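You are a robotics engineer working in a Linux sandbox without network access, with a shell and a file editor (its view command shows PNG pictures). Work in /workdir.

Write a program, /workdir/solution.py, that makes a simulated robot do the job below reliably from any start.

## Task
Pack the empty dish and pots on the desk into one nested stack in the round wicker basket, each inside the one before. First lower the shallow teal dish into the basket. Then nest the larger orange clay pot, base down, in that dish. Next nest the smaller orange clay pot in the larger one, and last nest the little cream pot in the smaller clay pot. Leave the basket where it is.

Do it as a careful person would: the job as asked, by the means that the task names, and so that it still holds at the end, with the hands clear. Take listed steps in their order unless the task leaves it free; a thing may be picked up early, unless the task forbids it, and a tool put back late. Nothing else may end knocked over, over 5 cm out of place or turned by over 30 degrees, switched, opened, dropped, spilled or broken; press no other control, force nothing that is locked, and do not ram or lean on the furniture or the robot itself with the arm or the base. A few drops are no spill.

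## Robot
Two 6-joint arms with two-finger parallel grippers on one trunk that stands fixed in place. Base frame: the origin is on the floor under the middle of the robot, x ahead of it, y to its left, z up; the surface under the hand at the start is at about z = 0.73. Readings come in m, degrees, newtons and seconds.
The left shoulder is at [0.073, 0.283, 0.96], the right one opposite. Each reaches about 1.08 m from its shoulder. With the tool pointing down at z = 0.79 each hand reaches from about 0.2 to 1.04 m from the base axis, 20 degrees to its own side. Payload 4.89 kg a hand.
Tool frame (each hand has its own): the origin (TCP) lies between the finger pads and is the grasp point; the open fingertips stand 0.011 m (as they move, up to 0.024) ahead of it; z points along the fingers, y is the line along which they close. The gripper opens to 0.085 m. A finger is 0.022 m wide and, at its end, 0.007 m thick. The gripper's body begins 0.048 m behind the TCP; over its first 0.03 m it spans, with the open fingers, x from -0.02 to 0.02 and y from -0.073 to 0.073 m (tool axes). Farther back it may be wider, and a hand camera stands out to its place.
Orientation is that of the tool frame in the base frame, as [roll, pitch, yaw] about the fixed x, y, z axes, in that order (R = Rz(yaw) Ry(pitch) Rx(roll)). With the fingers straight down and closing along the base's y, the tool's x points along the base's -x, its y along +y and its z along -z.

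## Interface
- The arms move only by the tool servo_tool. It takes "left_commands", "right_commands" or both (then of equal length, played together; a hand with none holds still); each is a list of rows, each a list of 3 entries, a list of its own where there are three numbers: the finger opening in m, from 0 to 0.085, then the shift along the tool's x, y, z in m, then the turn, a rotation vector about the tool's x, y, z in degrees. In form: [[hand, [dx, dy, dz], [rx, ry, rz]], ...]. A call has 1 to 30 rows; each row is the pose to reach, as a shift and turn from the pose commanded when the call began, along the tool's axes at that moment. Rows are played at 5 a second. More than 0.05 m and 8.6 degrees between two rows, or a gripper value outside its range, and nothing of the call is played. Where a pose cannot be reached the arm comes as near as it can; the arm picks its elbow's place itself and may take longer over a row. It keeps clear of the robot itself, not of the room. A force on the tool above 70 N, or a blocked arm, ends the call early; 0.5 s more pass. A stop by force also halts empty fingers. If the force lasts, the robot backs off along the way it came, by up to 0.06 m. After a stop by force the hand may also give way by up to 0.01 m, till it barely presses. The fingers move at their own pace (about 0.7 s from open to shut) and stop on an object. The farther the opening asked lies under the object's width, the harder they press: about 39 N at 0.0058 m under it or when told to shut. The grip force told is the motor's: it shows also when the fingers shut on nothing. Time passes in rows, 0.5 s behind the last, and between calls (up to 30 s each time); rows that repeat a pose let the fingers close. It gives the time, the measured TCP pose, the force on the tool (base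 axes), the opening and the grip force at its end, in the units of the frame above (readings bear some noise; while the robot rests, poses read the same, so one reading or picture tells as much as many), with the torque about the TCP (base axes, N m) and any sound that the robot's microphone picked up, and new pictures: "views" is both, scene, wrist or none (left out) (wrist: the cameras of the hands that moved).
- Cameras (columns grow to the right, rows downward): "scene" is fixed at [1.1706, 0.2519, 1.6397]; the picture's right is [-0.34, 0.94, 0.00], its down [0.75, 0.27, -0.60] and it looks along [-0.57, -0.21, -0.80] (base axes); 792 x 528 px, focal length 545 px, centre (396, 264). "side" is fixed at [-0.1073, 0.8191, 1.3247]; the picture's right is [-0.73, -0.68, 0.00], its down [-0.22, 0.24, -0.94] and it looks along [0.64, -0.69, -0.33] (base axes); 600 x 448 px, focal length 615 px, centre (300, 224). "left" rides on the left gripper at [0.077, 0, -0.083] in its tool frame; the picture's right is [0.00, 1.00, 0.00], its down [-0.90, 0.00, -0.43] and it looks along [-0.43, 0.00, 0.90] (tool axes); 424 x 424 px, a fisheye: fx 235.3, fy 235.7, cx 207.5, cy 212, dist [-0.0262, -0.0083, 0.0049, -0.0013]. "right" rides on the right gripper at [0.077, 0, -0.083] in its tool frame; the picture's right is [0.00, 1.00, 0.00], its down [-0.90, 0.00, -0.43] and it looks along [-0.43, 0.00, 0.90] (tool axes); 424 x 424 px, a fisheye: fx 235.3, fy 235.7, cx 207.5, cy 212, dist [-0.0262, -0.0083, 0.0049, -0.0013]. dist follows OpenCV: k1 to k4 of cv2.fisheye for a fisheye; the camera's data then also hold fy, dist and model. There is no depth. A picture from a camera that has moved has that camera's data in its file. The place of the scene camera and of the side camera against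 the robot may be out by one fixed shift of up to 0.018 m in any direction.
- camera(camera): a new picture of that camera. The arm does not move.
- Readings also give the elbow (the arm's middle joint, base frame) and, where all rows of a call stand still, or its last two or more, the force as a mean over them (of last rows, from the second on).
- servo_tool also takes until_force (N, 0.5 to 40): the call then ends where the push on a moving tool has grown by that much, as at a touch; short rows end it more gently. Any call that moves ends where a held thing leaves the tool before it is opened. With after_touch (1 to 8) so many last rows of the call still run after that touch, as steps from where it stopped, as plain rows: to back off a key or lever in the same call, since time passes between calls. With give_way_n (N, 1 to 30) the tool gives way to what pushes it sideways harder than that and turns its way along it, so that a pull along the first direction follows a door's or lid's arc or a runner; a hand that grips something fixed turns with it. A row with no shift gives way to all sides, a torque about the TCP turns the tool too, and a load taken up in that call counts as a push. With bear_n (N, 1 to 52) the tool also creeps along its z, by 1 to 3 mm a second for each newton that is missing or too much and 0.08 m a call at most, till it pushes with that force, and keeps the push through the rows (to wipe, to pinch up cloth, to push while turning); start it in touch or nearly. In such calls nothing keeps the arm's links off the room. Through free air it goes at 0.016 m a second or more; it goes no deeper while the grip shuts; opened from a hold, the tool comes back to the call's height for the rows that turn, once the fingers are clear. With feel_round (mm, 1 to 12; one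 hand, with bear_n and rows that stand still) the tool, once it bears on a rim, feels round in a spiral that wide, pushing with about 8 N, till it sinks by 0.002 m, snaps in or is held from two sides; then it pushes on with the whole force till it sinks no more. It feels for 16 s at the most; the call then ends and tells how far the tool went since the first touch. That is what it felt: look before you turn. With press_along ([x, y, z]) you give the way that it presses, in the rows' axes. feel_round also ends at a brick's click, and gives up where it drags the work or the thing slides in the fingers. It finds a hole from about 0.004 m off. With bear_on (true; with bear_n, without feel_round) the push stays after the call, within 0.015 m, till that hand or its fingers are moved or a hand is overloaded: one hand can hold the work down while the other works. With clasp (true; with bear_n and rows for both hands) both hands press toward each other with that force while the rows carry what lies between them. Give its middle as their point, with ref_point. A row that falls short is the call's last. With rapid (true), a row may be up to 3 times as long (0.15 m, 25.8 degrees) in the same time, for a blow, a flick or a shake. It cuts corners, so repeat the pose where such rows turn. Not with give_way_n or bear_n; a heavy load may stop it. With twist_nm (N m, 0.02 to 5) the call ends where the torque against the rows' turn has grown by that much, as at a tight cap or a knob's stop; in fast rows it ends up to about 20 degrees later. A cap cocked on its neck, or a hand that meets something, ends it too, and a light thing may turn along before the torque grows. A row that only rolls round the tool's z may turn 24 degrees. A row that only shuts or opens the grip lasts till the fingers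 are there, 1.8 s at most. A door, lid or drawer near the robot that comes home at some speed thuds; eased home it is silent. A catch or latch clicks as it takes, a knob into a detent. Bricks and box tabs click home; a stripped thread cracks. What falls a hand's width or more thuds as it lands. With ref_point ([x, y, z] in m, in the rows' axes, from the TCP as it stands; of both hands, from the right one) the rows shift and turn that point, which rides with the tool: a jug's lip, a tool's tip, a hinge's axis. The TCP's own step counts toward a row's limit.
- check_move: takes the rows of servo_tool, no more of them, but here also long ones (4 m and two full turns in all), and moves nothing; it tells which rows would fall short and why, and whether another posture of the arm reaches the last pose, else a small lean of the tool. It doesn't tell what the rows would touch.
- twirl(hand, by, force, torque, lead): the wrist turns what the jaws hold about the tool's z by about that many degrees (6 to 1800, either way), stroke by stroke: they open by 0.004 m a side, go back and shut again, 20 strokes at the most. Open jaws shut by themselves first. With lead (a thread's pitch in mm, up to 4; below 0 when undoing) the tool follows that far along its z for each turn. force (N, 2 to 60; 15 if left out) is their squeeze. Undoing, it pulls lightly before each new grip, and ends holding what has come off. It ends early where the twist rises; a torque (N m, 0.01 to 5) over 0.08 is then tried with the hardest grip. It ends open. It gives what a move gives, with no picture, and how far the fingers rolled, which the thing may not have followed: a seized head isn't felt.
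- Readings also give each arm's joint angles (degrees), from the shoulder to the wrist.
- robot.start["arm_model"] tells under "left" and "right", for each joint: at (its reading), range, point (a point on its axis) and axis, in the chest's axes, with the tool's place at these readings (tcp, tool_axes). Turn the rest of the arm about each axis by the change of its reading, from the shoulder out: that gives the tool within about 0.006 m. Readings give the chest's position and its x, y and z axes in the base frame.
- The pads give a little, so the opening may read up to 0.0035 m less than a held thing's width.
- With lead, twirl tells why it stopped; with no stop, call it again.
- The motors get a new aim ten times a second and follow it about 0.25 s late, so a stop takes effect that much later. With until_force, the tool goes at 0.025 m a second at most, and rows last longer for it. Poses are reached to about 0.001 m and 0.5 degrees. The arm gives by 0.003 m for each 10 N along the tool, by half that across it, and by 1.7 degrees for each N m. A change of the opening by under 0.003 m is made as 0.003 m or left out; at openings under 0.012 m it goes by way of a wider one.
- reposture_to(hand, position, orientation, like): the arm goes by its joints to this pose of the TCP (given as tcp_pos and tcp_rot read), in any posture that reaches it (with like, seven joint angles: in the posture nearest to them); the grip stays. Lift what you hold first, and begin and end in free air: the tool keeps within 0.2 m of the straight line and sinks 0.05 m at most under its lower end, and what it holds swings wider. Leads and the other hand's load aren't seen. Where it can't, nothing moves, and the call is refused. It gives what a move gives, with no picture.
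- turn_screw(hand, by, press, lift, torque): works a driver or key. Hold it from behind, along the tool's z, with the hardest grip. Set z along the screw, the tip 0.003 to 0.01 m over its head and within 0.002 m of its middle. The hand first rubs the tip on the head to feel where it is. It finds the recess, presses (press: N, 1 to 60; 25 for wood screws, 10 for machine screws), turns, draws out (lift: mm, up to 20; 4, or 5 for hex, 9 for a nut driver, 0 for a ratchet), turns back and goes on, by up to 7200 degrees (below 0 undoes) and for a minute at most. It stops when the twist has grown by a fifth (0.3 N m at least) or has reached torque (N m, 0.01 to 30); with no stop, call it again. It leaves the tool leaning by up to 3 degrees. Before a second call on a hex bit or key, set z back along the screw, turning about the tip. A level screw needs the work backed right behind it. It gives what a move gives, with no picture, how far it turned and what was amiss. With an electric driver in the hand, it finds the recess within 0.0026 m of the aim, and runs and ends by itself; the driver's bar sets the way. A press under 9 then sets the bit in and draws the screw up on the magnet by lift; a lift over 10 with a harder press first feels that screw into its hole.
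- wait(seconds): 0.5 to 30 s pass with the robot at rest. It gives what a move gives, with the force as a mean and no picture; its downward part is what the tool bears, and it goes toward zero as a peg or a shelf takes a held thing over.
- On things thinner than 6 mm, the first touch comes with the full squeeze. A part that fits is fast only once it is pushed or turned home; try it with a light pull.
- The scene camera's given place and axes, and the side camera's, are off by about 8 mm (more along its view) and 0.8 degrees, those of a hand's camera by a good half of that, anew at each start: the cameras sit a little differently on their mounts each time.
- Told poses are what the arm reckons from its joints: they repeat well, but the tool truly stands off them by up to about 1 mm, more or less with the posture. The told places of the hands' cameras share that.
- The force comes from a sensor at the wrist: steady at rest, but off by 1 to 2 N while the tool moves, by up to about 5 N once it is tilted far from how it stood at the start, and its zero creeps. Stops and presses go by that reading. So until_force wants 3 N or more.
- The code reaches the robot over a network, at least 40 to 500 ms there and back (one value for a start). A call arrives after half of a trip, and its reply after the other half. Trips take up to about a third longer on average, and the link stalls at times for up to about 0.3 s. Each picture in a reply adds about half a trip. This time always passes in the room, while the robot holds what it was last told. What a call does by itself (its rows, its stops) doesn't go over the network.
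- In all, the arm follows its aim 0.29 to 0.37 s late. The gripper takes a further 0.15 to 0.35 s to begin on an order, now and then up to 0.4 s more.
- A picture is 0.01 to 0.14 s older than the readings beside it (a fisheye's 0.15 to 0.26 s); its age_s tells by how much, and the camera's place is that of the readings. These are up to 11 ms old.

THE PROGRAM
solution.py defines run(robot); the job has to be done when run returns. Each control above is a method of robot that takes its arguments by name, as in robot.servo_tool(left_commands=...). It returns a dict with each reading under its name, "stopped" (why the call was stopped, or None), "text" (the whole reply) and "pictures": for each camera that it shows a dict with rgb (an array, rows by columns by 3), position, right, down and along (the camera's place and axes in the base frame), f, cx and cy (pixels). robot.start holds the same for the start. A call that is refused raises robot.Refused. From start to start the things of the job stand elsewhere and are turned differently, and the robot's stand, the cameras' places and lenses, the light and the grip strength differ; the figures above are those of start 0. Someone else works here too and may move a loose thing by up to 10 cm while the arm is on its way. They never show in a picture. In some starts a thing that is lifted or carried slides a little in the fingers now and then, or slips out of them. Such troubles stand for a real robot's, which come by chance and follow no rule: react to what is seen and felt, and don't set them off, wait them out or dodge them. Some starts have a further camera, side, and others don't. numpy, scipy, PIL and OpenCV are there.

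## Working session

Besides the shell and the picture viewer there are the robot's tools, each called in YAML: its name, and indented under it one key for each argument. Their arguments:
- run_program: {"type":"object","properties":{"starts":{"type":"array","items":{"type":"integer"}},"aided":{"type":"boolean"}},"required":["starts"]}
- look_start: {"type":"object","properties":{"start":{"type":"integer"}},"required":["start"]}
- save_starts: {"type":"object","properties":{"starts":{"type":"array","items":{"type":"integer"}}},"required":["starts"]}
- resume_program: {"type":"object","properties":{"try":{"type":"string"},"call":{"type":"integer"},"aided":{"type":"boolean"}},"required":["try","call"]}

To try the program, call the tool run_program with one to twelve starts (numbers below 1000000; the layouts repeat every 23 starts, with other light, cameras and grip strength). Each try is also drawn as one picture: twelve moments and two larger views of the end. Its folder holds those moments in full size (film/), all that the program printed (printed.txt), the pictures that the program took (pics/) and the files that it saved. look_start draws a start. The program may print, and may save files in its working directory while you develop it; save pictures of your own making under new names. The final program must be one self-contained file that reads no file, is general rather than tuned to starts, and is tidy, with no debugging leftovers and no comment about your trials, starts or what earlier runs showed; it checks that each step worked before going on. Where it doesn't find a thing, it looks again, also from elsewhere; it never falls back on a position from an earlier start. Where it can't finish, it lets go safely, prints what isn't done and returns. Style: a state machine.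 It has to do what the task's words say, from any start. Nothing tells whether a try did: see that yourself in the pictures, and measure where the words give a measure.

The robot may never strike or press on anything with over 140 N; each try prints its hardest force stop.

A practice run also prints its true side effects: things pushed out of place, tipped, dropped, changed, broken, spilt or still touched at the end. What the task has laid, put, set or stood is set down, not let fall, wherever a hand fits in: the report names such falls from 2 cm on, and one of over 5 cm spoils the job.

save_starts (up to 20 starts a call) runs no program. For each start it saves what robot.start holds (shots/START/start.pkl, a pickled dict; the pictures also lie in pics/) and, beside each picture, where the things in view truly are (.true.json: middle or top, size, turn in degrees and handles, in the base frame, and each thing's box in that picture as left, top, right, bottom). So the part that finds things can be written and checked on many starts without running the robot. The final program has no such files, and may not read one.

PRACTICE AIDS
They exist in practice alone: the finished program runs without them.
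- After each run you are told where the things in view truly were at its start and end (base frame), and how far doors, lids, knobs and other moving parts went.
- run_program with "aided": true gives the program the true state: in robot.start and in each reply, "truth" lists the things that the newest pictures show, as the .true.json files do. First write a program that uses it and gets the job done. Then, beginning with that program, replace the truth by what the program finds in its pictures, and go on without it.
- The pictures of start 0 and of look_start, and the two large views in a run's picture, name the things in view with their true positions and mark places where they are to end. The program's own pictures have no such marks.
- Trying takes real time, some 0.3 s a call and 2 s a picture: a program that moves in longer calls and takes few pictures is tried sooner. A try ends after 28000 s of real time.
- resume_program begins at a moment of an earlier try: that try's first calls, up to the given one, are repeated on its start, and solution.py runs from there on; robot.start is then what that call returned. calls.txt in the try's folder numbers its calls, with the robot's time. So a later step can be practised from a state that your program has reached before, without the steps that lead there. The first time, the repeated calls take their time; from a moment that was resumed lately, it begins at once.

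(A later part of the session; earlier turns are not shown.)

```bash
cd /workdir && ls && ls dev dev/src && wc -l dev/src/*.py && cat dev/build.sh && cat dev/src/10_geometry.py dev/src/20_vision.py
```

```text
dev
pics
runs
shots
solution.py
start0
dev:
aided1.py
build.sh
cam.py
data.py
ed.py
fault.py
lib.py
log.py
out
sheet.py
show.py
src
src_012
summ.py
t1.py
t10.py
t11.py
t12.py
t13.py
t14.py
t15.py
t16.py
t17.py
t18.py
t19.py
t2.py
t20.py
t3.py
t4.py
t5.py
t6.py
t7.py
t8.py
t9.py
x1.py
x2.py
x3.py
x4.py
x5.py
x6.py
xlib.py

dev/src:
10_geometry.py
20_vision.py
25_room.py
30_arm.py
35_eyes.py
40_plan.py
50_job.py
  200 dev/src/10_geometry.py
  297 dev/src/20_vision.py
   47 dev/src/25_room.py
   90 dev/src/30_arm.py
  173 dev/src/35_eyes.py
   97 dev/src/40_plan.py
  354 dev/src/50_job.py
 1258 total
#!/bin/bash
cd /workdir; cat dev/src/*.py > solution.py
[ "$1" = log ] && cat dev/log.py >> solution.py
[ -n "$2" ] && { echo "_FAULT=dict($2)" >> solution.py; cat dev/fault.py >> solution.py; }
python3 -m py_compile solution.py && rm -rf __pycache__; wc -l solution.py
"""Nest the dish, the two clay pots and the cream pot in the wicker basket.

A pose is a 4 x 4 matrix in the base frame. A vessel's frame sits in the middle
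of its mouth, with z pointing out of it. Lengths are in metres, angles in degrees.
"""
from dataclasses import dataclass
from enum import Enum, auto
from itertools import combinations_with_replacement, product

import cv2
import numpy as np
from scipy import ndimage
from scipy.optimize import least_squares
from scipy.spatial.transform import Rotation

DESK = 0.73
UP = np.array([0.0, 0.0, 1.0])


# ---------------------------------------------------------------- geometry

def shift(x=0.0, y=0.0, z=0.0):
    pose = np.eye(4)
    pose[:3, 3] = x, y, z
    return pose


def turn(x=0.0, y=0.0, z=0.0):
    """The pose that turns by a rotation vector."""
    pose = np.eye(4)
    pose[:3, :3] = Rotation.from_rotvec([x, y, z], degrees=True).as_matrix()
    return pose


def turn_of(pose):
    return Rotation.from_matrix(pose[..., :3, :3]).as_rotvec(degrees=True)


def inv(pose):
    return np.linalg.inv(pose)


def carry(pose, points):
    """Points given in a pose's frame, in the frame that the pose is given in."""
    return points @ np.swapaxes(pose[..., :3, :3], -1, -2) + pose[..., None, :3, 3]


def raised(pose, by):
    return shift(z=by) @ pose


def at_height(pose, z):
    return raised(pose, z - pose[2, 3])


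def apart(a, b):
    """The level distance between two poses."""
    return float(np.linalg.norm(a[:2, 3] - b[:2, 3]))


def tilt(pose):
    return float(np.degrees(np.arccos(np.clip(pose[2, 2], -1, 1))))


def is_lying(pose):
    return tilt(pose) > 45


def yaw(pose):
    return float(np.degrees(np.arctan2(-pose[0, 1], pose[1, 1])))


def spun(pose, angle):
    """A pose turned about the vertical through it."""
    return shift(*pose[:3, 3]) @ turn(z=angle) @ shift(*-pose[:3, 3]) @ pose


def blend(a, b, shares):
    """Poses at these shares of the straight way from a to b. The turn about the vertical is
    made apart from the rest, so that the wrist never winds up and a held pot stays upright."""
    swing = yaw(b) - yaw(a)
    rest = turn_of(inv(a) @ spun(b, -swing))
    return np.array([shift(*share * (b - a)[:3, 3]) @ spun(a @ turn(*share * rest), share * swing)
                     for share in shares])


def steps(a, b, length, angle):
    """How many steps of at most this length and angle lead from a to b."""
    swing = yaw(b) - yaw(a)
    turning = abs(swing) + np.linalg.norm(turn_of(inv(a) @ spun(b, -swing)))
    return max(1, int(np.ceil(max(np.linalg.norm((b - a)[:3, 3]) / length, turning / angle))))


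def ramp(value, zero, one):
    return np.clip((value - zero) / (one - zero), 0, 1)


def unit(vectors):
    return vectors / (np.linalg.norm(vectors, axis=-1, keepdims=True) + 1e-12)


def ring(count):
    angle = np.linspace(0, 2 * np.pi, count, endpoint=False)
    return np.stack([np.cos(angle), np.sin(angle), 0 * angle], -1)


DOWN = turn(y=180)  # fingers straight down, camera on the robot's side


# ---------------------------------------------------------------- the things

@dataclass(frozen=True)
class Vessel:
    name: str
    colour: str
    outline: tuple         # (radius, depth under the rim), from the rim to the base
    mouth: float           # inner radius at the rim
    wall: float = 0.0      # radius at which the wall is pinched; 0: gripped across
    slope: float = 0.0     # lean of the pinched wall
    bite: float = 0.0      # how far the fingertips go past the rim
    approach: float = 0.0  # finger opening on the way in
    held: tuple = ()       # least and most finger opening while it is held
    loosen: float = 0.0    # how much wider the fingers open to let it go
    seat: float = 0.0      # height of its rim over the rim of the one it rests in
    dip: float = 1.0       # how far under that rim the fingertips have room

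    @property
    def radius(self):
        return self.outline[0][0]

    @property
    def height(self):
        return self.outline[-1][1]

    @property
    def drums(self):
        return tuple(zip(self.outline[::2], self.outline[1::2]))

    def hull(self, count):
        """Points round its outside."""
        return np.concatenate([radius * ring(count) - depth * UP for radius, depth in self.outline])

    def on_desk(self, x, y, attitude=np.eye(4)):
        return shift(x, y, DESK - carry(attitude, self.hull(24))[:, 2].min()) @ attitude


BASKET = Vessel("wicker basket", "wicker", ((0.0725, 0), (0.057, 0.071)), mouth=0.0655)
DISH = Vessel("teal dish", "teal", ((0.0548, 0), (0.034, 0.036)), mouth=0.054,
              wall=0.053, slope=30, bite=0.021, approach=0.026, held=(0.0012, 0.012),
              loosen=0.009, seat=-0.030)
LARGE = Vessel("larger clay pot", "clay",
               ((0.0598, 0), (0.0598, 0.018), (0.0535, 0.0185), (0.0395, 0.103)), mouth=0.055,
               wall=0.056, slope=15, bite=0.028, approach=0.036, held=(0.003, 0.022),
               loosen=0.018, seat=0.081)
SMALL = Vessel("smaller clay pot", "clay",
               ((0.0475, 0), (0.0475, 0.0145), (0.0425, 0.015), (0.0315, 0.082)), mouth=0.044,
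               wall=0.0445, slope=15, bite=0.022, approach=0.030, held=(0.003, 0.020),
               loosen=0.012, seat=-0.004, dip=0.001)
CREAM = Vessel("cream pot", "cream", ((0.0255, 0), (0.0255, 0.070)), mouth=0.0223,
               bite=0.024, approach=0.078, held=(0.042, 0.057),
               loosen=0.006, seat=-0.005, dip=0.005)
NEST = (BASKET, DISH, LARGE, SMALL, CREAM)


# ---------------------------------------------------------------- the hand

OPEN = 0.085
FRONT_BALLS = 11  # so many of the hand's balls lie in front of its camera


def fingertip(opening):
    """How far the fingertips stand ahead of the TCP; they swing on a link."""
    return np.sqrt(0.0575 ** 2 - (opening / 2 - 0.0057) ** 2) - 0.033


def tip_corners(opening):
    return np.array([(x, y * opening / 2, fingertip(opening))
                     for x, y in product((-0.011, 0.011), (-1, 1))])


def hand_balls(opening):
    """Balls (x, y, z, radius in the tool frame) that cover the hand."""
    half, tip = opening / 2, fingertip(opening)
    finger = [(half + 0.005, tip - 0.008, 0.011), (half + 0.007, tip - 0.026, 0.013),
              (half + 0.012, tip - 0.046, 0.019), (0.044 + half / 2, -0.050, 0.015),
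              (0.058 + half / 6, -0.074, 0.014)]
    balls = [(0, side * y, z, r) for side in (-1, 1) for y, z, r in finger]
    balls += [(0, 0, -0.080, 0.040), (0, 0, -0.130, 0.045), (0, 0, -0.180, 0.045),
              (0.088, 0, -0.106, 0.025), (-0.048, 0, -0.107, 0.028)]
    return np.array(balls)


def grasp(vessel, side, lean):
    """The tool's pose in the vessel's frame. The vessel lies toward this side of the
    tool's y, and the tool leans about the line along which it closes."""
    tips = shift(y=-side * vessel.wall) @ turn(x=side * vessel.slope)
    tips = tips @ shift(x=vessel.bite * np.tan(np.radians(lean)) / 2, z=-vessel.bite)
    return tips @ DOWN @ turn(y=-lean) @ shift(z=-fingertip(np.mean(vessel.held)))


# ---------------------------------------------------------------- pictures

def likeness(colour, rgb):
    """How well pixels match a colour, from 0 to 1."""
    red, green, blue = np.moveaxis(rgb, -1, 0)
    redness, blueness = (red + 8) / (green + 16), (blue + 8) / (green + 8)
    if colour == "teal":
        return ramp((red + 12) / (green + 8), 0.95, 0.85) * ramp(blueness, 1.4, 1.2)
    if colour == "clay":
        return ramp(redness, 1.32, 1.46) * ramp(blueness, 1.1, 0.9)
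    if colour == "wicker":
        return (ramp(redness, 1.05, 1.16) * ramp(redness, 1.6, 1.42)
                * ramp(blueness, 1.0, 0.9) * ramp(green, 150, 110))
    return ramp(redness, 0.72, 0.84) * ramp(redness, 1.26, 1.14) * ramp(blueness, 0.99, 0.92)


# Weights of red, green and blue that tell the inner side of an edge from the outer.
TEALER, REDDER = np.array([-1.5, 1.5, 0]), np.array([1.2, -1.6, 0])
BROWNER, BLUER = np.array([1.7, -2.7, 0.7]), np.array([-1.6, 0, 2.6])
DARKER = np.array([0, -1.0, 0])


class View:
    """A picture, the pose of its camera, and which of its pixels show the room."""

    def __init__(self, picture, mount=None, tool=None, opening=None):
        self.picture = picture
        self.rgb = cv2.GaussianBlur(picture["rgb"].astype(np.float32), (0, 0), 0.7)
        self.camera = shift(*picture["position"])
        axes = np.array([picture["right"], picture["down"], picture["along"]]).T
        self.camera[:3, :3] = Rotation.from_matrix(axes).as_matrix()
        self.fisheye = picture.get("model") == "fisheye"
        self.focus = np.array([picture["f"], picture.get("fy", picture["f"])])
        self.middle = np.array([picture["cx"], picture["cy"]])
        self.on_hand = tool is not None
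        if self.on_hand:
            self.camera = self.camera @ mount
        self.eye = self.camera[:3, 3]
        self.clear = np.ones(self.rgb.shape[:2], np.float32)
        if self.fisheye:
            rows, columns = np.indices(self.clear.shape)
            self.clear *= np.hypot(columns - self.middle[0], rows - self.middle[1]) < self.focus[0]
        if self.on_hand:
            self.cover(tool, hand_balls(opening)[:FRONT_BALLS])

    def cover(self, tool, balls):
        centres = carry(tool, balls[:, :3])
        sizes = self.focus[0] * np.arcsin(balls[:, 3] / np.linalg.norm(centres - self.eye, axis=1))
        for pixel, size in zip(self.project(centres), sizes):
            cv2.circle(self.clear, tuple(pixel.round().astype(int).tolist()), int(size), 0, -1)

    def without(self, vessel, pose):
        """Which pixels show the room and not this vessel."""
        pixels = self.project(carry(pose, vessel.hull(24))).clip(-999, 1999).astype(np.int32)
        return cv2.fillConvexPoly(self.clear.copy(), cv2.convexHull(pixels), 0)

    def project(self, points):
        local = (points - self.eye) @ self.camera[:3, :3]
        if self.fisheye:
            off = np.linalg.norm(local[..., :2], axis=-1) + 1e-12
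            angle = np.arctan2(off, local[..., 2])
            scale = angle * np.polyval([*self.picture["dist"][::-1], 1], angle ** 2) / off
        else:
            scale = 1 / np.maximum(local[..., 2], 1e-6)
        return local[..., :2] * scale[..., None] * self.focus + self.middle

    def sample(self, points, *images):
        """What each image shows where these points lie; 0 outside of it."""
        pixels = self.project(points).astype(np.float32).reshape(-1, 2)
        count = len(pixels)
        pixels = np.resize(pixels, (count // 256 + 1, 256, 2)).clip(-9, 9999)
        return [cv2.remap(image, pixels, None, cv2.INTER_LINEAR)
                .reshape(-1, *image.shape[2:])[:count].reshape(points.shape[:-1] + image.shape[2:])
                for image in images]


# ---------------------------------------------------------------- outlines

def pierces(drum, eye, points, until):
    """Whether the rays from the eye through the points (at 1) meet a drum before `until`."""
    (top, high), (bottom, low) = drum
    ray = points - eye
    climb = np.where(np.abs(ray[..., 2]) < 1e-9, 1e-9, ray[..., 2])
    ends = (-high - eye[..., 2]) / climb, (-low - eye[..., 2]) / climb
    first, last = np.maximum(np.minimum(*ends), 0), np.minimum(np.maximum(*ends), until)
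    flare = (top - bottom) / (low - high)
    radius, growth = top + flare * (eye[..., 2] + high), flare * climb
    a = (ray[..., :2] ** 2).sum(-1) - growth ** 2
    b = (ray[..., :2] * eye[..., :2]).sum(-1) - radius * growth
    c = (eye[..., :2] ** 2).sum(-1) - radius ** 2
    nearest = np.clip(-b / np.maximum(a, 1e-12), first, last)
    return (first < last) & (np.min([(a * s + 2 * b) * s + c for s in (first, nearest, last)], 0) < 0)


def hides(vessel, pose, eye, points, until=1.0):
    """Which points a vessel hides from the eye; what shows through its mouth is not hidden."""
    eye, points = carry(inv(pose), eye[None])[0], carry(inv(pose), points)
    hidden = np.any([pierces(drum, eye, points, until) for drum in vessel.drums], 0)
    if until > 1:
        return hidden
    entry = eye + (points - eye) * (eye[2] / (eye[2] - points[..., 2:] + 1e-12))
    within = (np.linalg.norm(points[..., :2], axis=-1) < vessel.mouth) & (points[..., 2] > -vessel.height)
    return hidden & ~(within & (np.linalg.norm(entry[..., :2], axis=-1) < vessel.mouth) & (eye[2] > 0))


def outward(points, tangents, eye, inside):
    """Directions across an edge as the eye sees it, away from a point inside."""
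    across = unit(np.cross(tangents, points - eye))
    return across * np.sign((across * (points - inside)).sum(-1, keepdims=True))


def silhouette(vessel, eye, count):
    """For eyes (n, 1, 3) in a vessel's frame: points round its outline, the outward
    direction at each, and which of them do lie on the outline."""
    spokes, parts = ring(count), []
    for drum in vessel.drums:
        (top, high), (bottom, low) = drum
        skirt = top + (top - bottom) / (low - high) * (eye[..., 2] + high)
        facing = (eye * spokes).sum(-1) > skirt
        edges = [(top * spokes - high * UP, np.cross(UP, spokes), facing != (eye[..., 2] > -high)),
                 (bottom * spokes - low * UP, np.cross(UP, spokes), facing != (eye[..., 2] < -low))]
        level = np.linalg.norm(eye[..., :2], axis=-1) + 1e-12
        number = int(np.ceil(count * (low - high) / (2 * np.pi * top)))
        shares = (np.arange(number)[:, None] + 0.5) / number
        for side in (-1, 1):
            angle = np.arctan2(eye[..., 1], eye[..., 0]) + side * np.arccos(np.clip(skirt / level, -1, 1))
            spoke = np.stack([np.cos(angle), np.sin(angle), 0 * angle], -1)
            flank = (bottom - top) * spoke - (low - high) * UP
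            edges.append((top * spoke - high * UP + shares * flank, flank, np.abs(skirt) < level))
        for points, tangents, shown in edges:
            across = outward(points, tangents, eye, -(high + low) / 2 * UP)
            for other in vessel.drums:
                if other != drum:
                    shown = shown & ~pierces(other, eye, points + 0.001 * across, 9.0)
            parts.append((np.broadcast_to(points, across.shape), across,
                          np.broadcast_to(shown, across.shape[:-1])))
    return [np.concatenate(column, 1) for column in zip(*parts)]


def rim_circle(radius, eye, count):
    """The same for a circle round the mouth."""
    points = radius * ring(count)
    across = outward(points, np.cross(UP, points), eye, 0)
    shown = np.broadcast_to(unit(eye)[..., 2] > 0.2, across.shape[:-1])
    return np.broadcast_to(points, across.shape), across, shown


def edges_of(vessel, eye, count, sunk=False):
    """The edges by which a vessel is known: each with the way its inner side differs, and
    whether it must show. A pot that has sunk into another shows only its rim."""
    if vessel is CREAM:
        mouth = rim_circle(vessel.mouth, eye, count)
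        outside = rim_circle(vessel.radius, eye, count) if sunk else silhouette(vessel, eye, count)
        return [(mouth, DARKER, True), (outside, BLUER, not mouth[2].any())]
    if sunk:
        return [(rim_circle(vessel.radius, eye, count), -DARKER, True)]
    if vessel is DISH:  # its glossy outside mirrors the desk
        points, across, shown = rim_circle(vessel.radius, eye, count)
        free = ~pierces(vessel.drums[0], eye, points + 0.001 * across, 9.0)
        return [((points, across, shown & free), TEALER, True),
                ((points, across, shown & ~free), TEALER, False)]
    return [(silhouette(vessel, eye, count), REDDER if vessel.colour == "clay" else BROWNER, True)]


# ---------------------------------------------------------------- finding and measuring

def match(vessel, poses, view):
    """For each pose: the summed evidence along the vessel's outline, and how much of it shows."""
    eye = carry(inv(poses), view.eye[None])
    (points, across, shown), contrast, _ = edges_of(vessel, eye, 16)[-1 if is_lying(poses[0]) else 0]
    margin = min(0.009, vessel.radius / 4)
    inner, clear_in = view.sample(carry(poses, points - margin * across), view.rgb, view.clear)
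    outer, clear_out = view.sample(carry(poses, points + margin * across), view.rgb, view.clear)
    weight = shown * clear_in * clear_out / shown.sum(1, keepdims=True).clip(1)
    step = (inner - outer) @ contrast / (np.maximum(inner, outer)[..., :2].mean(-1) + 20)
    evidence = likeness(vessel.colour, inner) * ramp(step, 0.03, 0.2)
    if vessel is CREAM:
        evidence *= ramp(likeness("clay", outer), 1, 0)
    else:
        evidence *= 1 - likeness(vessel.colour, outer)
    return (weight * evidence).sum(1), weight.sum(1)


@dataclass
class Sighting:
    pose: np.ndarray
    support: float          # share of the visible outline that has an edge on it
    seen: float             # share of the outline that is visible

    @property
    def good(self):
        return self.support > 0.6 and self.seen > 0.25


def edge_offsets(vessel, pose, view, reach, others, sunk):
    """Rows (point, outward direction, how far out the picture's edge lies, its weight, its
    tolerance, whether it must show) for the visible edges, and the share that is visible."""
    rows, total = [], 0
    eye = carry(inv(pose), view.eye[None])[None]
    pixel = np.linalg.norm(eye) / view.focus[0]
    offsets = np.linspace(-1, 1, 33) * (reach + 3 * pixel)
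    gap = int(np.clip(round(1.5 * pixel / (offsets[1] - offsets[0])), 1, 6))
    for (points, across, shown), contrast, due in edges_of(vessel, eye, 72, sunk):
        points, across = carry(pose, points[shown]), across[shown] @ pose[:3, :3].T
        rgb, clear = view.sample(points[:, None] + offsets[:, None] * across[:, None],
                                 view.rgb, view.clear)
        visible = clear[:, 12:21].min(1) > 0.5
        for other, where in others.items():
            until = 9.0 if other.colour == vessel.colour and not sunk else 1.0
            for aside in (0, 0.003):
                visible &= ~hides(other, where, view.eye, points + aside * across, until)
        inner, outer = rgb[:, :-2 * gap], rgb[:, 2 * gap:]
        fall = (inner - outer) @ contrast / (rgb[..., :2].mean(-1).max(1, keepdims=True) + 20)
        fall *= clear[:, :-2 * gap] * clear[:, 2 * gap:]
        fitting = ndimage.maximum_filter1d(likeness(vessel.colour, rgb), 4 * gap + 1)[:, :-2 * gap]
        fall *= 0.2 + 0.8 * fitting
        places = offsets[gap:-gap]
        best = (fall * (1 - 0.5 * (places / offsets[-1]) ** 2)).argmax(1)
        near = np.abs(np.arange(len(places)) - best[:, None]) <= gap
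        peak = near * np.maximum(fall - 0.6 * fall.max(1, keepdims=True, where=near, initial=0), 0)
        found = (peak @ places) / (peak.sum(1) + 1e-12)
        weight = ramp(fall[np.arange(len(best)), best], 0.02, 0.10)
        traits = np.tile([0.013 * vessel.radius + 0.6 * pixel, due], (len(best), 1))
        rows.append(np.c_[points, across, found, weight, traits][visible])
        total += due * len(points)
    rows = np.concatenate(rows)
    return rows, rows[:, -1].sum() / max(total, 1)


def measure(vessel, guess, view, slack, others, sunk=False, pivot=None):
    """Fit a vessel's outline to the edges in a picture. The slack tells how far it may be from
    the guess, along and about the axes of a pivot. Others are vessels that may hide it."""
    pivot = shift(*guess[:3, 3]) if pivot is None else pivot
    slack = np.r_[slack[:3], np.radians(slack[3:])].clip(1e-5)
    state, pose, stiffness = np.zeros(6), guess, slack ** -2.0
    widest = min(1.5 * slack[:3].max() + slack[3:].max() * vessel.height / 2, 0.4 * vessel.radius)
    for reach in np.r_[widest, np.geomspace(widest, 0.0015, 5)]:
        rows, seen = edge_offsets(vessel, pose, view, reach, others, sunk)
        points, across = carry(inv(pivot), rows[:, :3]), rows[:, 3:6] @ pivot[:3, :3]
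        found, weight, tolerance, due = rows[:, 6:].T
        levers = np.c_[across, np.cross(points - state[:3], across)]
        change = np.zeros(6)
        for spread in np.geomspace(reach, reach / 4, 4):
            trust = weight / (1 + ((found - levers @ change) / (tolerance + spread)) ** 2) ** 2
            trust = trust / (2 * tolerance) ** 2
            normal = levers.T @ (trust[:, None] * levers) + np.diag(stiffness)
            change = np.linalg.solve(normal, levers.T @ (trust * found) - stiffness * state)
        state = state + change
        pose = pivot @ shift(*state[:3]) @ turn(*np.degrees(state[3:])) @ inv(pivot) @ guess
    agree = weight * (np.abs(found - levers @ change) < 1.8 * tolerance)
    return Sighting(pose, agree @ due / max(due.sum(), 1), seen)


def candidates(vessel, views, poses, others):
    """The few likeliest of these poses, no two of them close together."""
    middles = carry(poses, -vessel.height / 2 * UP[None])[:, 0]
    lying = len(poses) and is_lying(poses[0])
    likely = np.zeros(len(poses), bool)
    for view in views:
        tinted = likeness(vessel.colour, view.rgb) * view.clear
        red, green, blue = np.moveaxis(view.rgb + 8, -1, 0)
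        if vessel is CREAM and lying:
            tinted *= blue / red > cv2.blur(blue / red, (91, 91)) + 0.02
        elif vessel is CREAM:
            tinted *= green < 0.8 * ndimage.maximum_filter(green, 61)
        likely |= view.sample(middles if lying else poses[:, :3, 3], cv2.blur(tinted, (7, 7)))[0] > 0.3
    for other, where in others.items():
        if where[2, 3] - other.height < DESK + 0.02:
            likely &= np.linalg.norm(middles[:, :2] - where[:2, 3], axis=1) > other.radius + vessel.radius / 3
    poses, middles, best = poses[likely], middles[likely], []
    if len(poses):
        evidence, shown = np.sum([match(vessel, poses, view) for view in views], 0)
        scores = evidence / (shown + 0.3)
        while len(best) < 4 and scores.max() > 0.2:
            best.append(poses[scores.argmax()])
            scores[np.linalg.norm(middles - middles[scores.argmax()], axis=1) < 0.03] = 0
    return best


def faces(pose, view):
    """Whether a vessel's mouth is turned toward a camera."""
    return unit(view.eye - pose[:3, 3]) @ pose[:3, 2] > 0.2


def desk_poses(vessel, lying):
    """Poses all over the desk, upright or on the side."""
    attitudes, step = [np.eye(4)], 0.008
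    if lying:
        (wide, high), (narrow, low) = vessel.outline[1], vessel.outline[-1]
        lean = 90 - np.degrees(np.arctan2(wide - narrow, low - high))
        attitudes, step = [turn(z=way) @ turn(y=lean) for way in range(0, 360, 20)], 0.012
    x, y = np.mgrid[0.45:1.15:step, -0.6:0.7:step].reshape(2, -1)
    poses = np.array([vessel.on_desk(0, 0, attitude) for attitude in attitudes])[:, None].repeat(len(x), 1)
    poses[..., 0, 3], poses[..., 1, 3] = x, y
    return poses.reshape(-1, 4, 4)
```

```bash
cd /workdir && cat dev/src/25_room.py dev/src/30_arm.py dev/src/35_eyes.py
```

```text
# ---------------------------------------------------------------- the room

class Room:
    """Where the vessels are, and the space that the other things on the desk take up."""

    CELL = 0.01
    CORNER = np.array([0.40, -0.75, DESK + 0.01])
    CELLS = (90, 155, 28)

    def __init__(self):
        self.places = {}
        self.solid = np.ones(self.CELLS, bool)
        self.gaps = None

    def carve(self, views):
        """Clear the space through which a camera sees bare desk or floor."""
        for view in views:
            red, green, blue = np.moveaxis(view.rgb, -1, 0)
            bare = (red > 0.95 * green) & (blue < 0.92 * green) & (red < 1.7 * green) & (red > 60)
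            bare = cv2.erode(bare * view.clear, np.ones((3, 3)))
            for vessel, pose in self.places.items():
                bare *= view.without(vessel, pose)
            cells = np.argwhere(self.solid)
            self.solid[tuple(cells.T)] = view.sample(self.CORNER + self.CELL * cells, bare)[0] < 0.9
        columns = self.CORNER[:2] + self.CELL * np.moveaxis(np.indices(self.CELLS[:2]), 0, -1)
        for vessel, pose in self.places.items():
            self.solid[np.linalg.norm(columns - pose[:2, 3], axis=-1) < vessel.radius + 0.012] = False
        heights = np.logical_and.accumulate(self.solid, axis=2).sum(2)
        heights = ndimage.grey_opening(ndimage.grey_closing(heights, 5), 2)
        free = np.arange(self.CELLS[2]) >= heights[..., None]
        self.gaps = (ndimage.distance_transform_edt(free) - 0.5) * self.CELL

    def distance(self, points, ignore=()):
        """How far points are from everything that is on the desk."""
        cells = (points - self.CORNER) / self.CELL
        inside = np.clip(cells, 0, np.array(self.CELLS) - 1)
        gaps = ndimage.map_coordinates(self.gaps, np.moveaxis(inside, -1, 0), order=1)
        gaps = np.hypot(gaps.clip(0), self.CELL * np.linalg.norm(cells - inside, axis=-1))
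        for vessel, pose in self.places.items():
            if vessel not in ignore:
                local = carry(inv(pose), points)
                beside = np.linalg.norm(local[..., :2], axis=-1) - vessel.radius
                beyond = np.abs(local[..., 2] + vessel.height / 2) - vessel.height / 2
                gaps = np.minimum(gaps, np.hypot(beside.clip(0), beyond.clip(0)))
        return gaps


# ---------------------------------------------------------------- the arms

class Arm:
    """One arm: its latest readings, its reach and its moves."""

    MOST_ROWS = 30

    def __init__(self, robot, side):
        self.robot, self.side = robot, side
        self.outward = 1 if side == "left" else -1
        model = robot.start["arm_model"][side]
        base, shoulder, _, elbow, wrist1, wrist2, flange = np.array(model["point"])
        across, forward, tcp = np.array(model["axis"][1]), np.array(model["axis"][5]), model["tcp"]

        def in_plane(link):
            return np.linalg.norm(link - (link @ across) * across)

        self.shoulder = base + robot.start["chest position"]
        self.upper, self.fore = in_plane(elbow - shoulder), in_plane(wrist1 - elbow)
        self.offset = (base - wrist2) @ across
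        self.knuckle = abs((flange - wrist2) @ forward)
        self.hand = abs((tcp - wrist2) @ np.array(model["axis"][6]))
        self.home = shift(0.42, 0.48 * self.outward, 1.08) @ turn(z=20 * self.outward) @ DOWN
        self.grip = OPEN
        self.read(robot.start)

    def read(self, reply):
        self.reply = reply
        self.pose = shift(*reply[f"{self.side}_tcp_pos"])
        self.pose[:3, :3] = Rotation.from_euler(
            "xyz", reply[f"{self.side}_tcp_rot"], degrees=True).as_matrix()
        self.opening = reply[f"{self.side}_gripper_width"]

    def posture(self, poses):
        """For tool poses: the reach to spare, the wrist's roll, and points along
        the wrist and the forearm."""
        x, y, z, tcp = (poses[..., :3, k] for k in range(4))
        centre = tcp - self.hand * z
        dx, dy = centre[..., 0] - self.shoulder[0], centre[..., 1] - self.shoulder[1]
        swing = np.arctan2(dy, dx) + np.arcsin(np.clip(self.offset / np.hypot(dx, dy), -1, 1))
        across = np.stack([-np.sin(swing), np.cos(swing), 0 * swing], -1)
        forward = np.cross(z, across)
        forward /= np.linalg.norm(forward, axis=-1, keepdims=True)
        knuckle = centre - self.knuckle * forward
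        wrist = knuckle + self.offset * across
        span = np.linalg.norm(wrist - self.shoulder, axis=-1)
        roll = np.degrees(np.arctan2((y * forward).sum(-1), -(x * forward).sum(-1)))
        forearm = wrist + 0.2 * (self.shoulder + 0.2 * UP - wrist)
        return self.upper + self.fore - span, roll, np.stack([centre, knuckle, wrist, forearm], -2)

    def balls(self, poses, opening, load=None):
        """Centres and radii of balls that cover the arm, its hand and points of a load."""
        own = hand_balls(opening)
        if load is not None:
            own = np.vstack([own, np.c_[load, np.full(len(load), 0.002)]])
        links = self.posture(poses)[2]
        return (np.concatenate([carry(poses, own[:, :3]), links], -2),
                np.r_[own[:, 3], np.full(links.shape[-2], 0.06)])

    def play(self, poses, **options):
        """Run the tool through these poses; True where nothing stopped it."""
        for first in range(0, len(poses), self.MOST_ROWS):
            part = inv(self.pose) @ np.array(poses[first:first + self.MOST_ROWS])
            rows = [[float(self.grip), row[:3, 3].tolist(), turn_of(row).tolist()] for row in part]
            self.read(self.robot.servo_tool(**{f"{self.side}_commands": rows}, **options))
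            if self.reply["stopped"]:
                return False
        return True

    def move(self, *way, step=0.035):
        """Go straight from pose to pose, easing in and out; True where the tool got there."""
        poses, last = [], self.pose
        for pose in way:
            count = steps(last, pose, step, 6.5)
            shares = np.arange(1, count + 1) if count < 3 else np.r_[np.arange(0.35, count), count]
            poses += list(blend(last, pose, shares / count))
            last = pose
        return self.play(poses + [last] * 2) and steps(self.pose, last, 0.006, 3) == 1

    def feel(self, pose, force=3.5):
        """Creep toward a pose until the hand meets something; tells how far short it ends."""
        count = steps(self.pose, pose, 0.005, 3)
        self.play(blend(self.pose, pose, np.arange(1, count + 1) / count), until_force=force)
        return float(np.linalg.norm((pose - self.pose)[:3, 3]))

    def set_fingers(self, opening):
        self.grip = min(opening, OPEN)
        self.play([self.pose] * 5)


# ---------------------------------------------------------------- keeping track

class Eyes:
    """Takes pictures and keeps the vessels' places in the room up to date."""

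    def __init__(self, robot, room, stack):
        self.robot, self.room, self.stack = robot, room, stack
        self.mounts = {"left": np.eye(4), "right": np.eye(4)}

    def shoot(self, arm):
        picture = self.robot.camera(camera=arm.side)["pictures"][arm.side]
        return arm.side, picture, arm.pose, arm.opening

    def develop(self, shot):
        side, picture, tool, opening = shot
        return View(picture, self.mounts[side], tool, opening)

    def look(self, arm):
        return self.develop(self.shoot(arm))

    def others(self, vessel):
        return {other: pose for other, pose in self.room.places.items() if other is not vessel}

    def guess_places(self, views):
        """Rough places, from cameras that are not yet calibrated."""
        for vessel in (DISH, LARGE, SMALL, BASKET, CREAM):
            found = candidates(vessel, views, desk_poses(vessel, False), self.others(vessel))
            if found:
                self.room.places[vessel] = found[0]

    def calibrate(self, shots):
        """Find how the hand cameras truly sit: a vessel must be in one place from all sides."""
        vessels, sides = list(self.room.places), list(self.mounts)
        sights = []
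        for shot, vessel in product(shots, vessels):
            view = self.develop(shot)
            seen = measure(vessel, self.room.places[vessel], view, (0.012, 0.012, 0.012, 0, 0, 0),
                           self.others(vessel))
            if seen.support > 0.7 and seen.seen > 0.6:
                sights.append((sides.index(shot[0]), vessels.index(vessel), view.camera,
                               (inv(view.camera) @ seen.pose)[:3, 3]))
        if not sights:
            return
        hand, which, cameras, local = (np.array(column) for column in zip(*sights))
        rims = np.array([self.room.places[vessel][:3, 3] for vessel in vessels])
        ranges = np.linalg.norm(local, axis=1, keepdims=True)

        def mounts(values):
            return np.array([shift(*row[:3]) @ turn(*row[3:]) for row in values[:12].reshape(2, 6)])

        def misfit(values):
            places = rims + values[12:].reshape(-1, 3)
            bearings = unit(carry(inv(cameras @ mounts(values)[hand]), places[which, None])[:, 0])
            errors = (bearings - local / ranges) / (0.001 + 0.0003 / ranges)
            return np.r_[errors.ravel(), values[:12] / np.tile(np.repeat([0.004, 0.4], 3), 2),
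                         values[12:] / np.tile([0.05, 0.05, 0.001], len(rims))]

        values = least_squares(misfit, np.zeros(12 + rims.size), loss="soft_l1", x_scale="jac").x
        for side, mount in zip(sides, mounts(values)):
            self.mounts[side] = self.mounts[side] @ mount
        for vessel, change in zip(vessels, values[12:].reshape(-1, 3)):
            self.room.places[vessel] = shift(*change[:2]) @ self.room.places[vessel]

    def face(self):
        """The vessel by which the stack is seen best."""
        return LARGE if LARGE in self.stack else BASKET

    def settle(self, vessel, pose):
        """Note a vessel's place; the stack moves as one."""
        group = self.stack if vessel in self.stack else [vessel]
        old = self.room.places.get(vessel, pose)
        for member in group:
            self.room.places[member] = (pose if member is vessel else
                                        shift(*(pose - old)[:2, 3]) @ self.room.places[member])

    def over_basket(self, pose):
        return BASKET in self.room.places and apart(pose, self.room.places[BASKET]) < BASKET.radius

    def at_rest(self, vessel, guess, view):
        """Measure a vessel that rests where it is guessed, give or take a little."""
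        others = self.others(vessel)
        if vessel not in self.stack and self.over_basket(guess):
            return measure(vessel, guess, view, (0.004, 0.004, 0.005, 4, 4, 0), others,
                           sunk=vessel in (SMALL, CREAM))
        if is_lying(guess):
            return measure(vessel, guess, view, (0.008, 0.008, 0.0005, 0, 0, 10), others)
        if vessel in self.stack:
            moved = shift(*(guess - self.room.places.get(vessel, guess))[:2, 3])
            others = {other: moved @ pose if other in self.stack else pose for other, pose in others.items()}
        seen = measure(vessel, guess, view, (0.008, 0.008, 0.0005, 0, 0, 0), others)
        return Sighting(at_height(seen.pose, guess[2, 3]), seen.support, seen.seen)

    def spots(self, vessel, lying, near):
        """The poses in which a vessel could be resting."""
        poses = desk_poses(vessel, lying)
        if vessel in self.stack[1:]:
            poses[:, 2, 3] = self.room.places[vessel][2, 3]
        if near is not None:
            poses = poses[np.linalg.norm(poses[:, :2, 3] - near[:2, 3], axis=1) < 0.14]
        if vessel in self.room.places:
            axis = np.outer((0, 0.5, 1) if lying else (0,), -vessel.height * UP)
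            poses = poses[self.room.distance(carry(poses, axis), NEST).min(1) > 0.005]
        return poses

    def find(self, vessel, views, stances, near=None):
        """Search pictures for a vessel, lying or not; True where they agree on a place."""
        others = {other: pose for other, pose in self.others(vessel).items()
                  if not {vessel, other} <= set(self.stack)}
        guesses = [guess for lying in stances
                   for guess in candidates(vessel, views, self.spots(vessel, lying, near), others)]
        if vessel is CREAM:  # its outline does not tell which end is open
            guesses += [guess @ shift(z=-vessel.height) @ turn(x=180)
                        for guess in guesses if is_lying(guess)]
        best, best_score = None, 0
        for guess in guesses:
            sightings = [self.at_rest(vessel, guess, view) for view in views]
            seen = sum(sighting.seen for sighting in sightings)
            support = sum(sighting.support * sighting.seen for sighting in sightings) / (seen + 1e-9)
            score = support * seen ** 0.3 + 0.02 * sum(faces(guess, view) for view in views)
            if support > 0.72 and seen > 0.45 * np.sqrt(len(views)) and score > best_score:
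                best = max(sightings, key=lambda sighting: sighting.support * sighting.seen).pose
                best_score = score
        if best is not None:
            self.settle(vessel, best)
        return best is not None

    def follow(self, view, focus, skip=None):
        """Check every vessel that should show in a picture, as someone may have moved it.
        True where the one in focus was seen."""
        focus = self.face() if focus in self.stack else focus
        confirmed = False
        for vessel in (self.face(), *NEST[len(self.stack):]):
            if vessel is skip or vessel not in self.room.places:
                continue
            old = self.room.places[vessel]
            seen = self.at_rest(vessel, old, view)
            if vessel is focus and seen.good:
                self.settle(vessel, seen.pose)
                confirmed = True
            elif vessel is focus or (seen.seen > 0.5 and not seen.good):
                confirmed |= self.find(vessel, [view], [is_lying(old)], old) and vessel is focus
        return confirmed

    def refine(self, vessel, view):
        """Measure where just in the stack its innermost vessel sits."""
        seen = measure(vessel, self.room.places[vessel], view, (0.002, 0.002, 0, 0, 0, 0),
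                       self.others(vessel), sunk=vessel is SMALL)
        if seen.good:
            self.room.places[vessel] = seen.pose

    def in_seat(self, vessel, seat, view):
        """Measure a vessel that was let go into its seat, where it may also sit askew."""
        seen = self.at_rest(vessel, seat, view)
        if seen.support < 0.85:
            foot = seat @ shift(z=-vessel.height)
            leaning = [raised(foot @ turn(*lean * axis) @ inv(foot) @ seat, lean / 2000)
                       for lean, axis in product((10, 22), ring(8))]
            askew = [self.at_rest(vessel, guess, view) for guess in leaning]
            seen = max(seen, *askew, key=lambda other: other.support * other.good + 0.1 * (other is seen))
        return seen

    def in_hand(self, vessel, guess, view, arm):
        """Measure a held vessel. The pads leave it little play but to slide and swing between them."""
        pads = arm.pose @ shift(z=fingertip(arm.opening) - vessel.bite / 2)
        play = np.array([0.002, 0.0005, 0.002, 2, 5, 1])
        seen = measure(vessel, guess, view, play, self.others(vessel), pivot=pads)
        if seen.support < 0.9:
            swung = [measure(vessel, pads @ turn(y=swing) @ inv(pads) @ guess, view, 2 * play,
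                             self.others(vessel), pivot=pads) for swing in (-24, -12, 0, 12, 24)]
            seen = max(seen, *swung, key=lambda other: other.support + 0.1 * (other is seen))
        return seen
```

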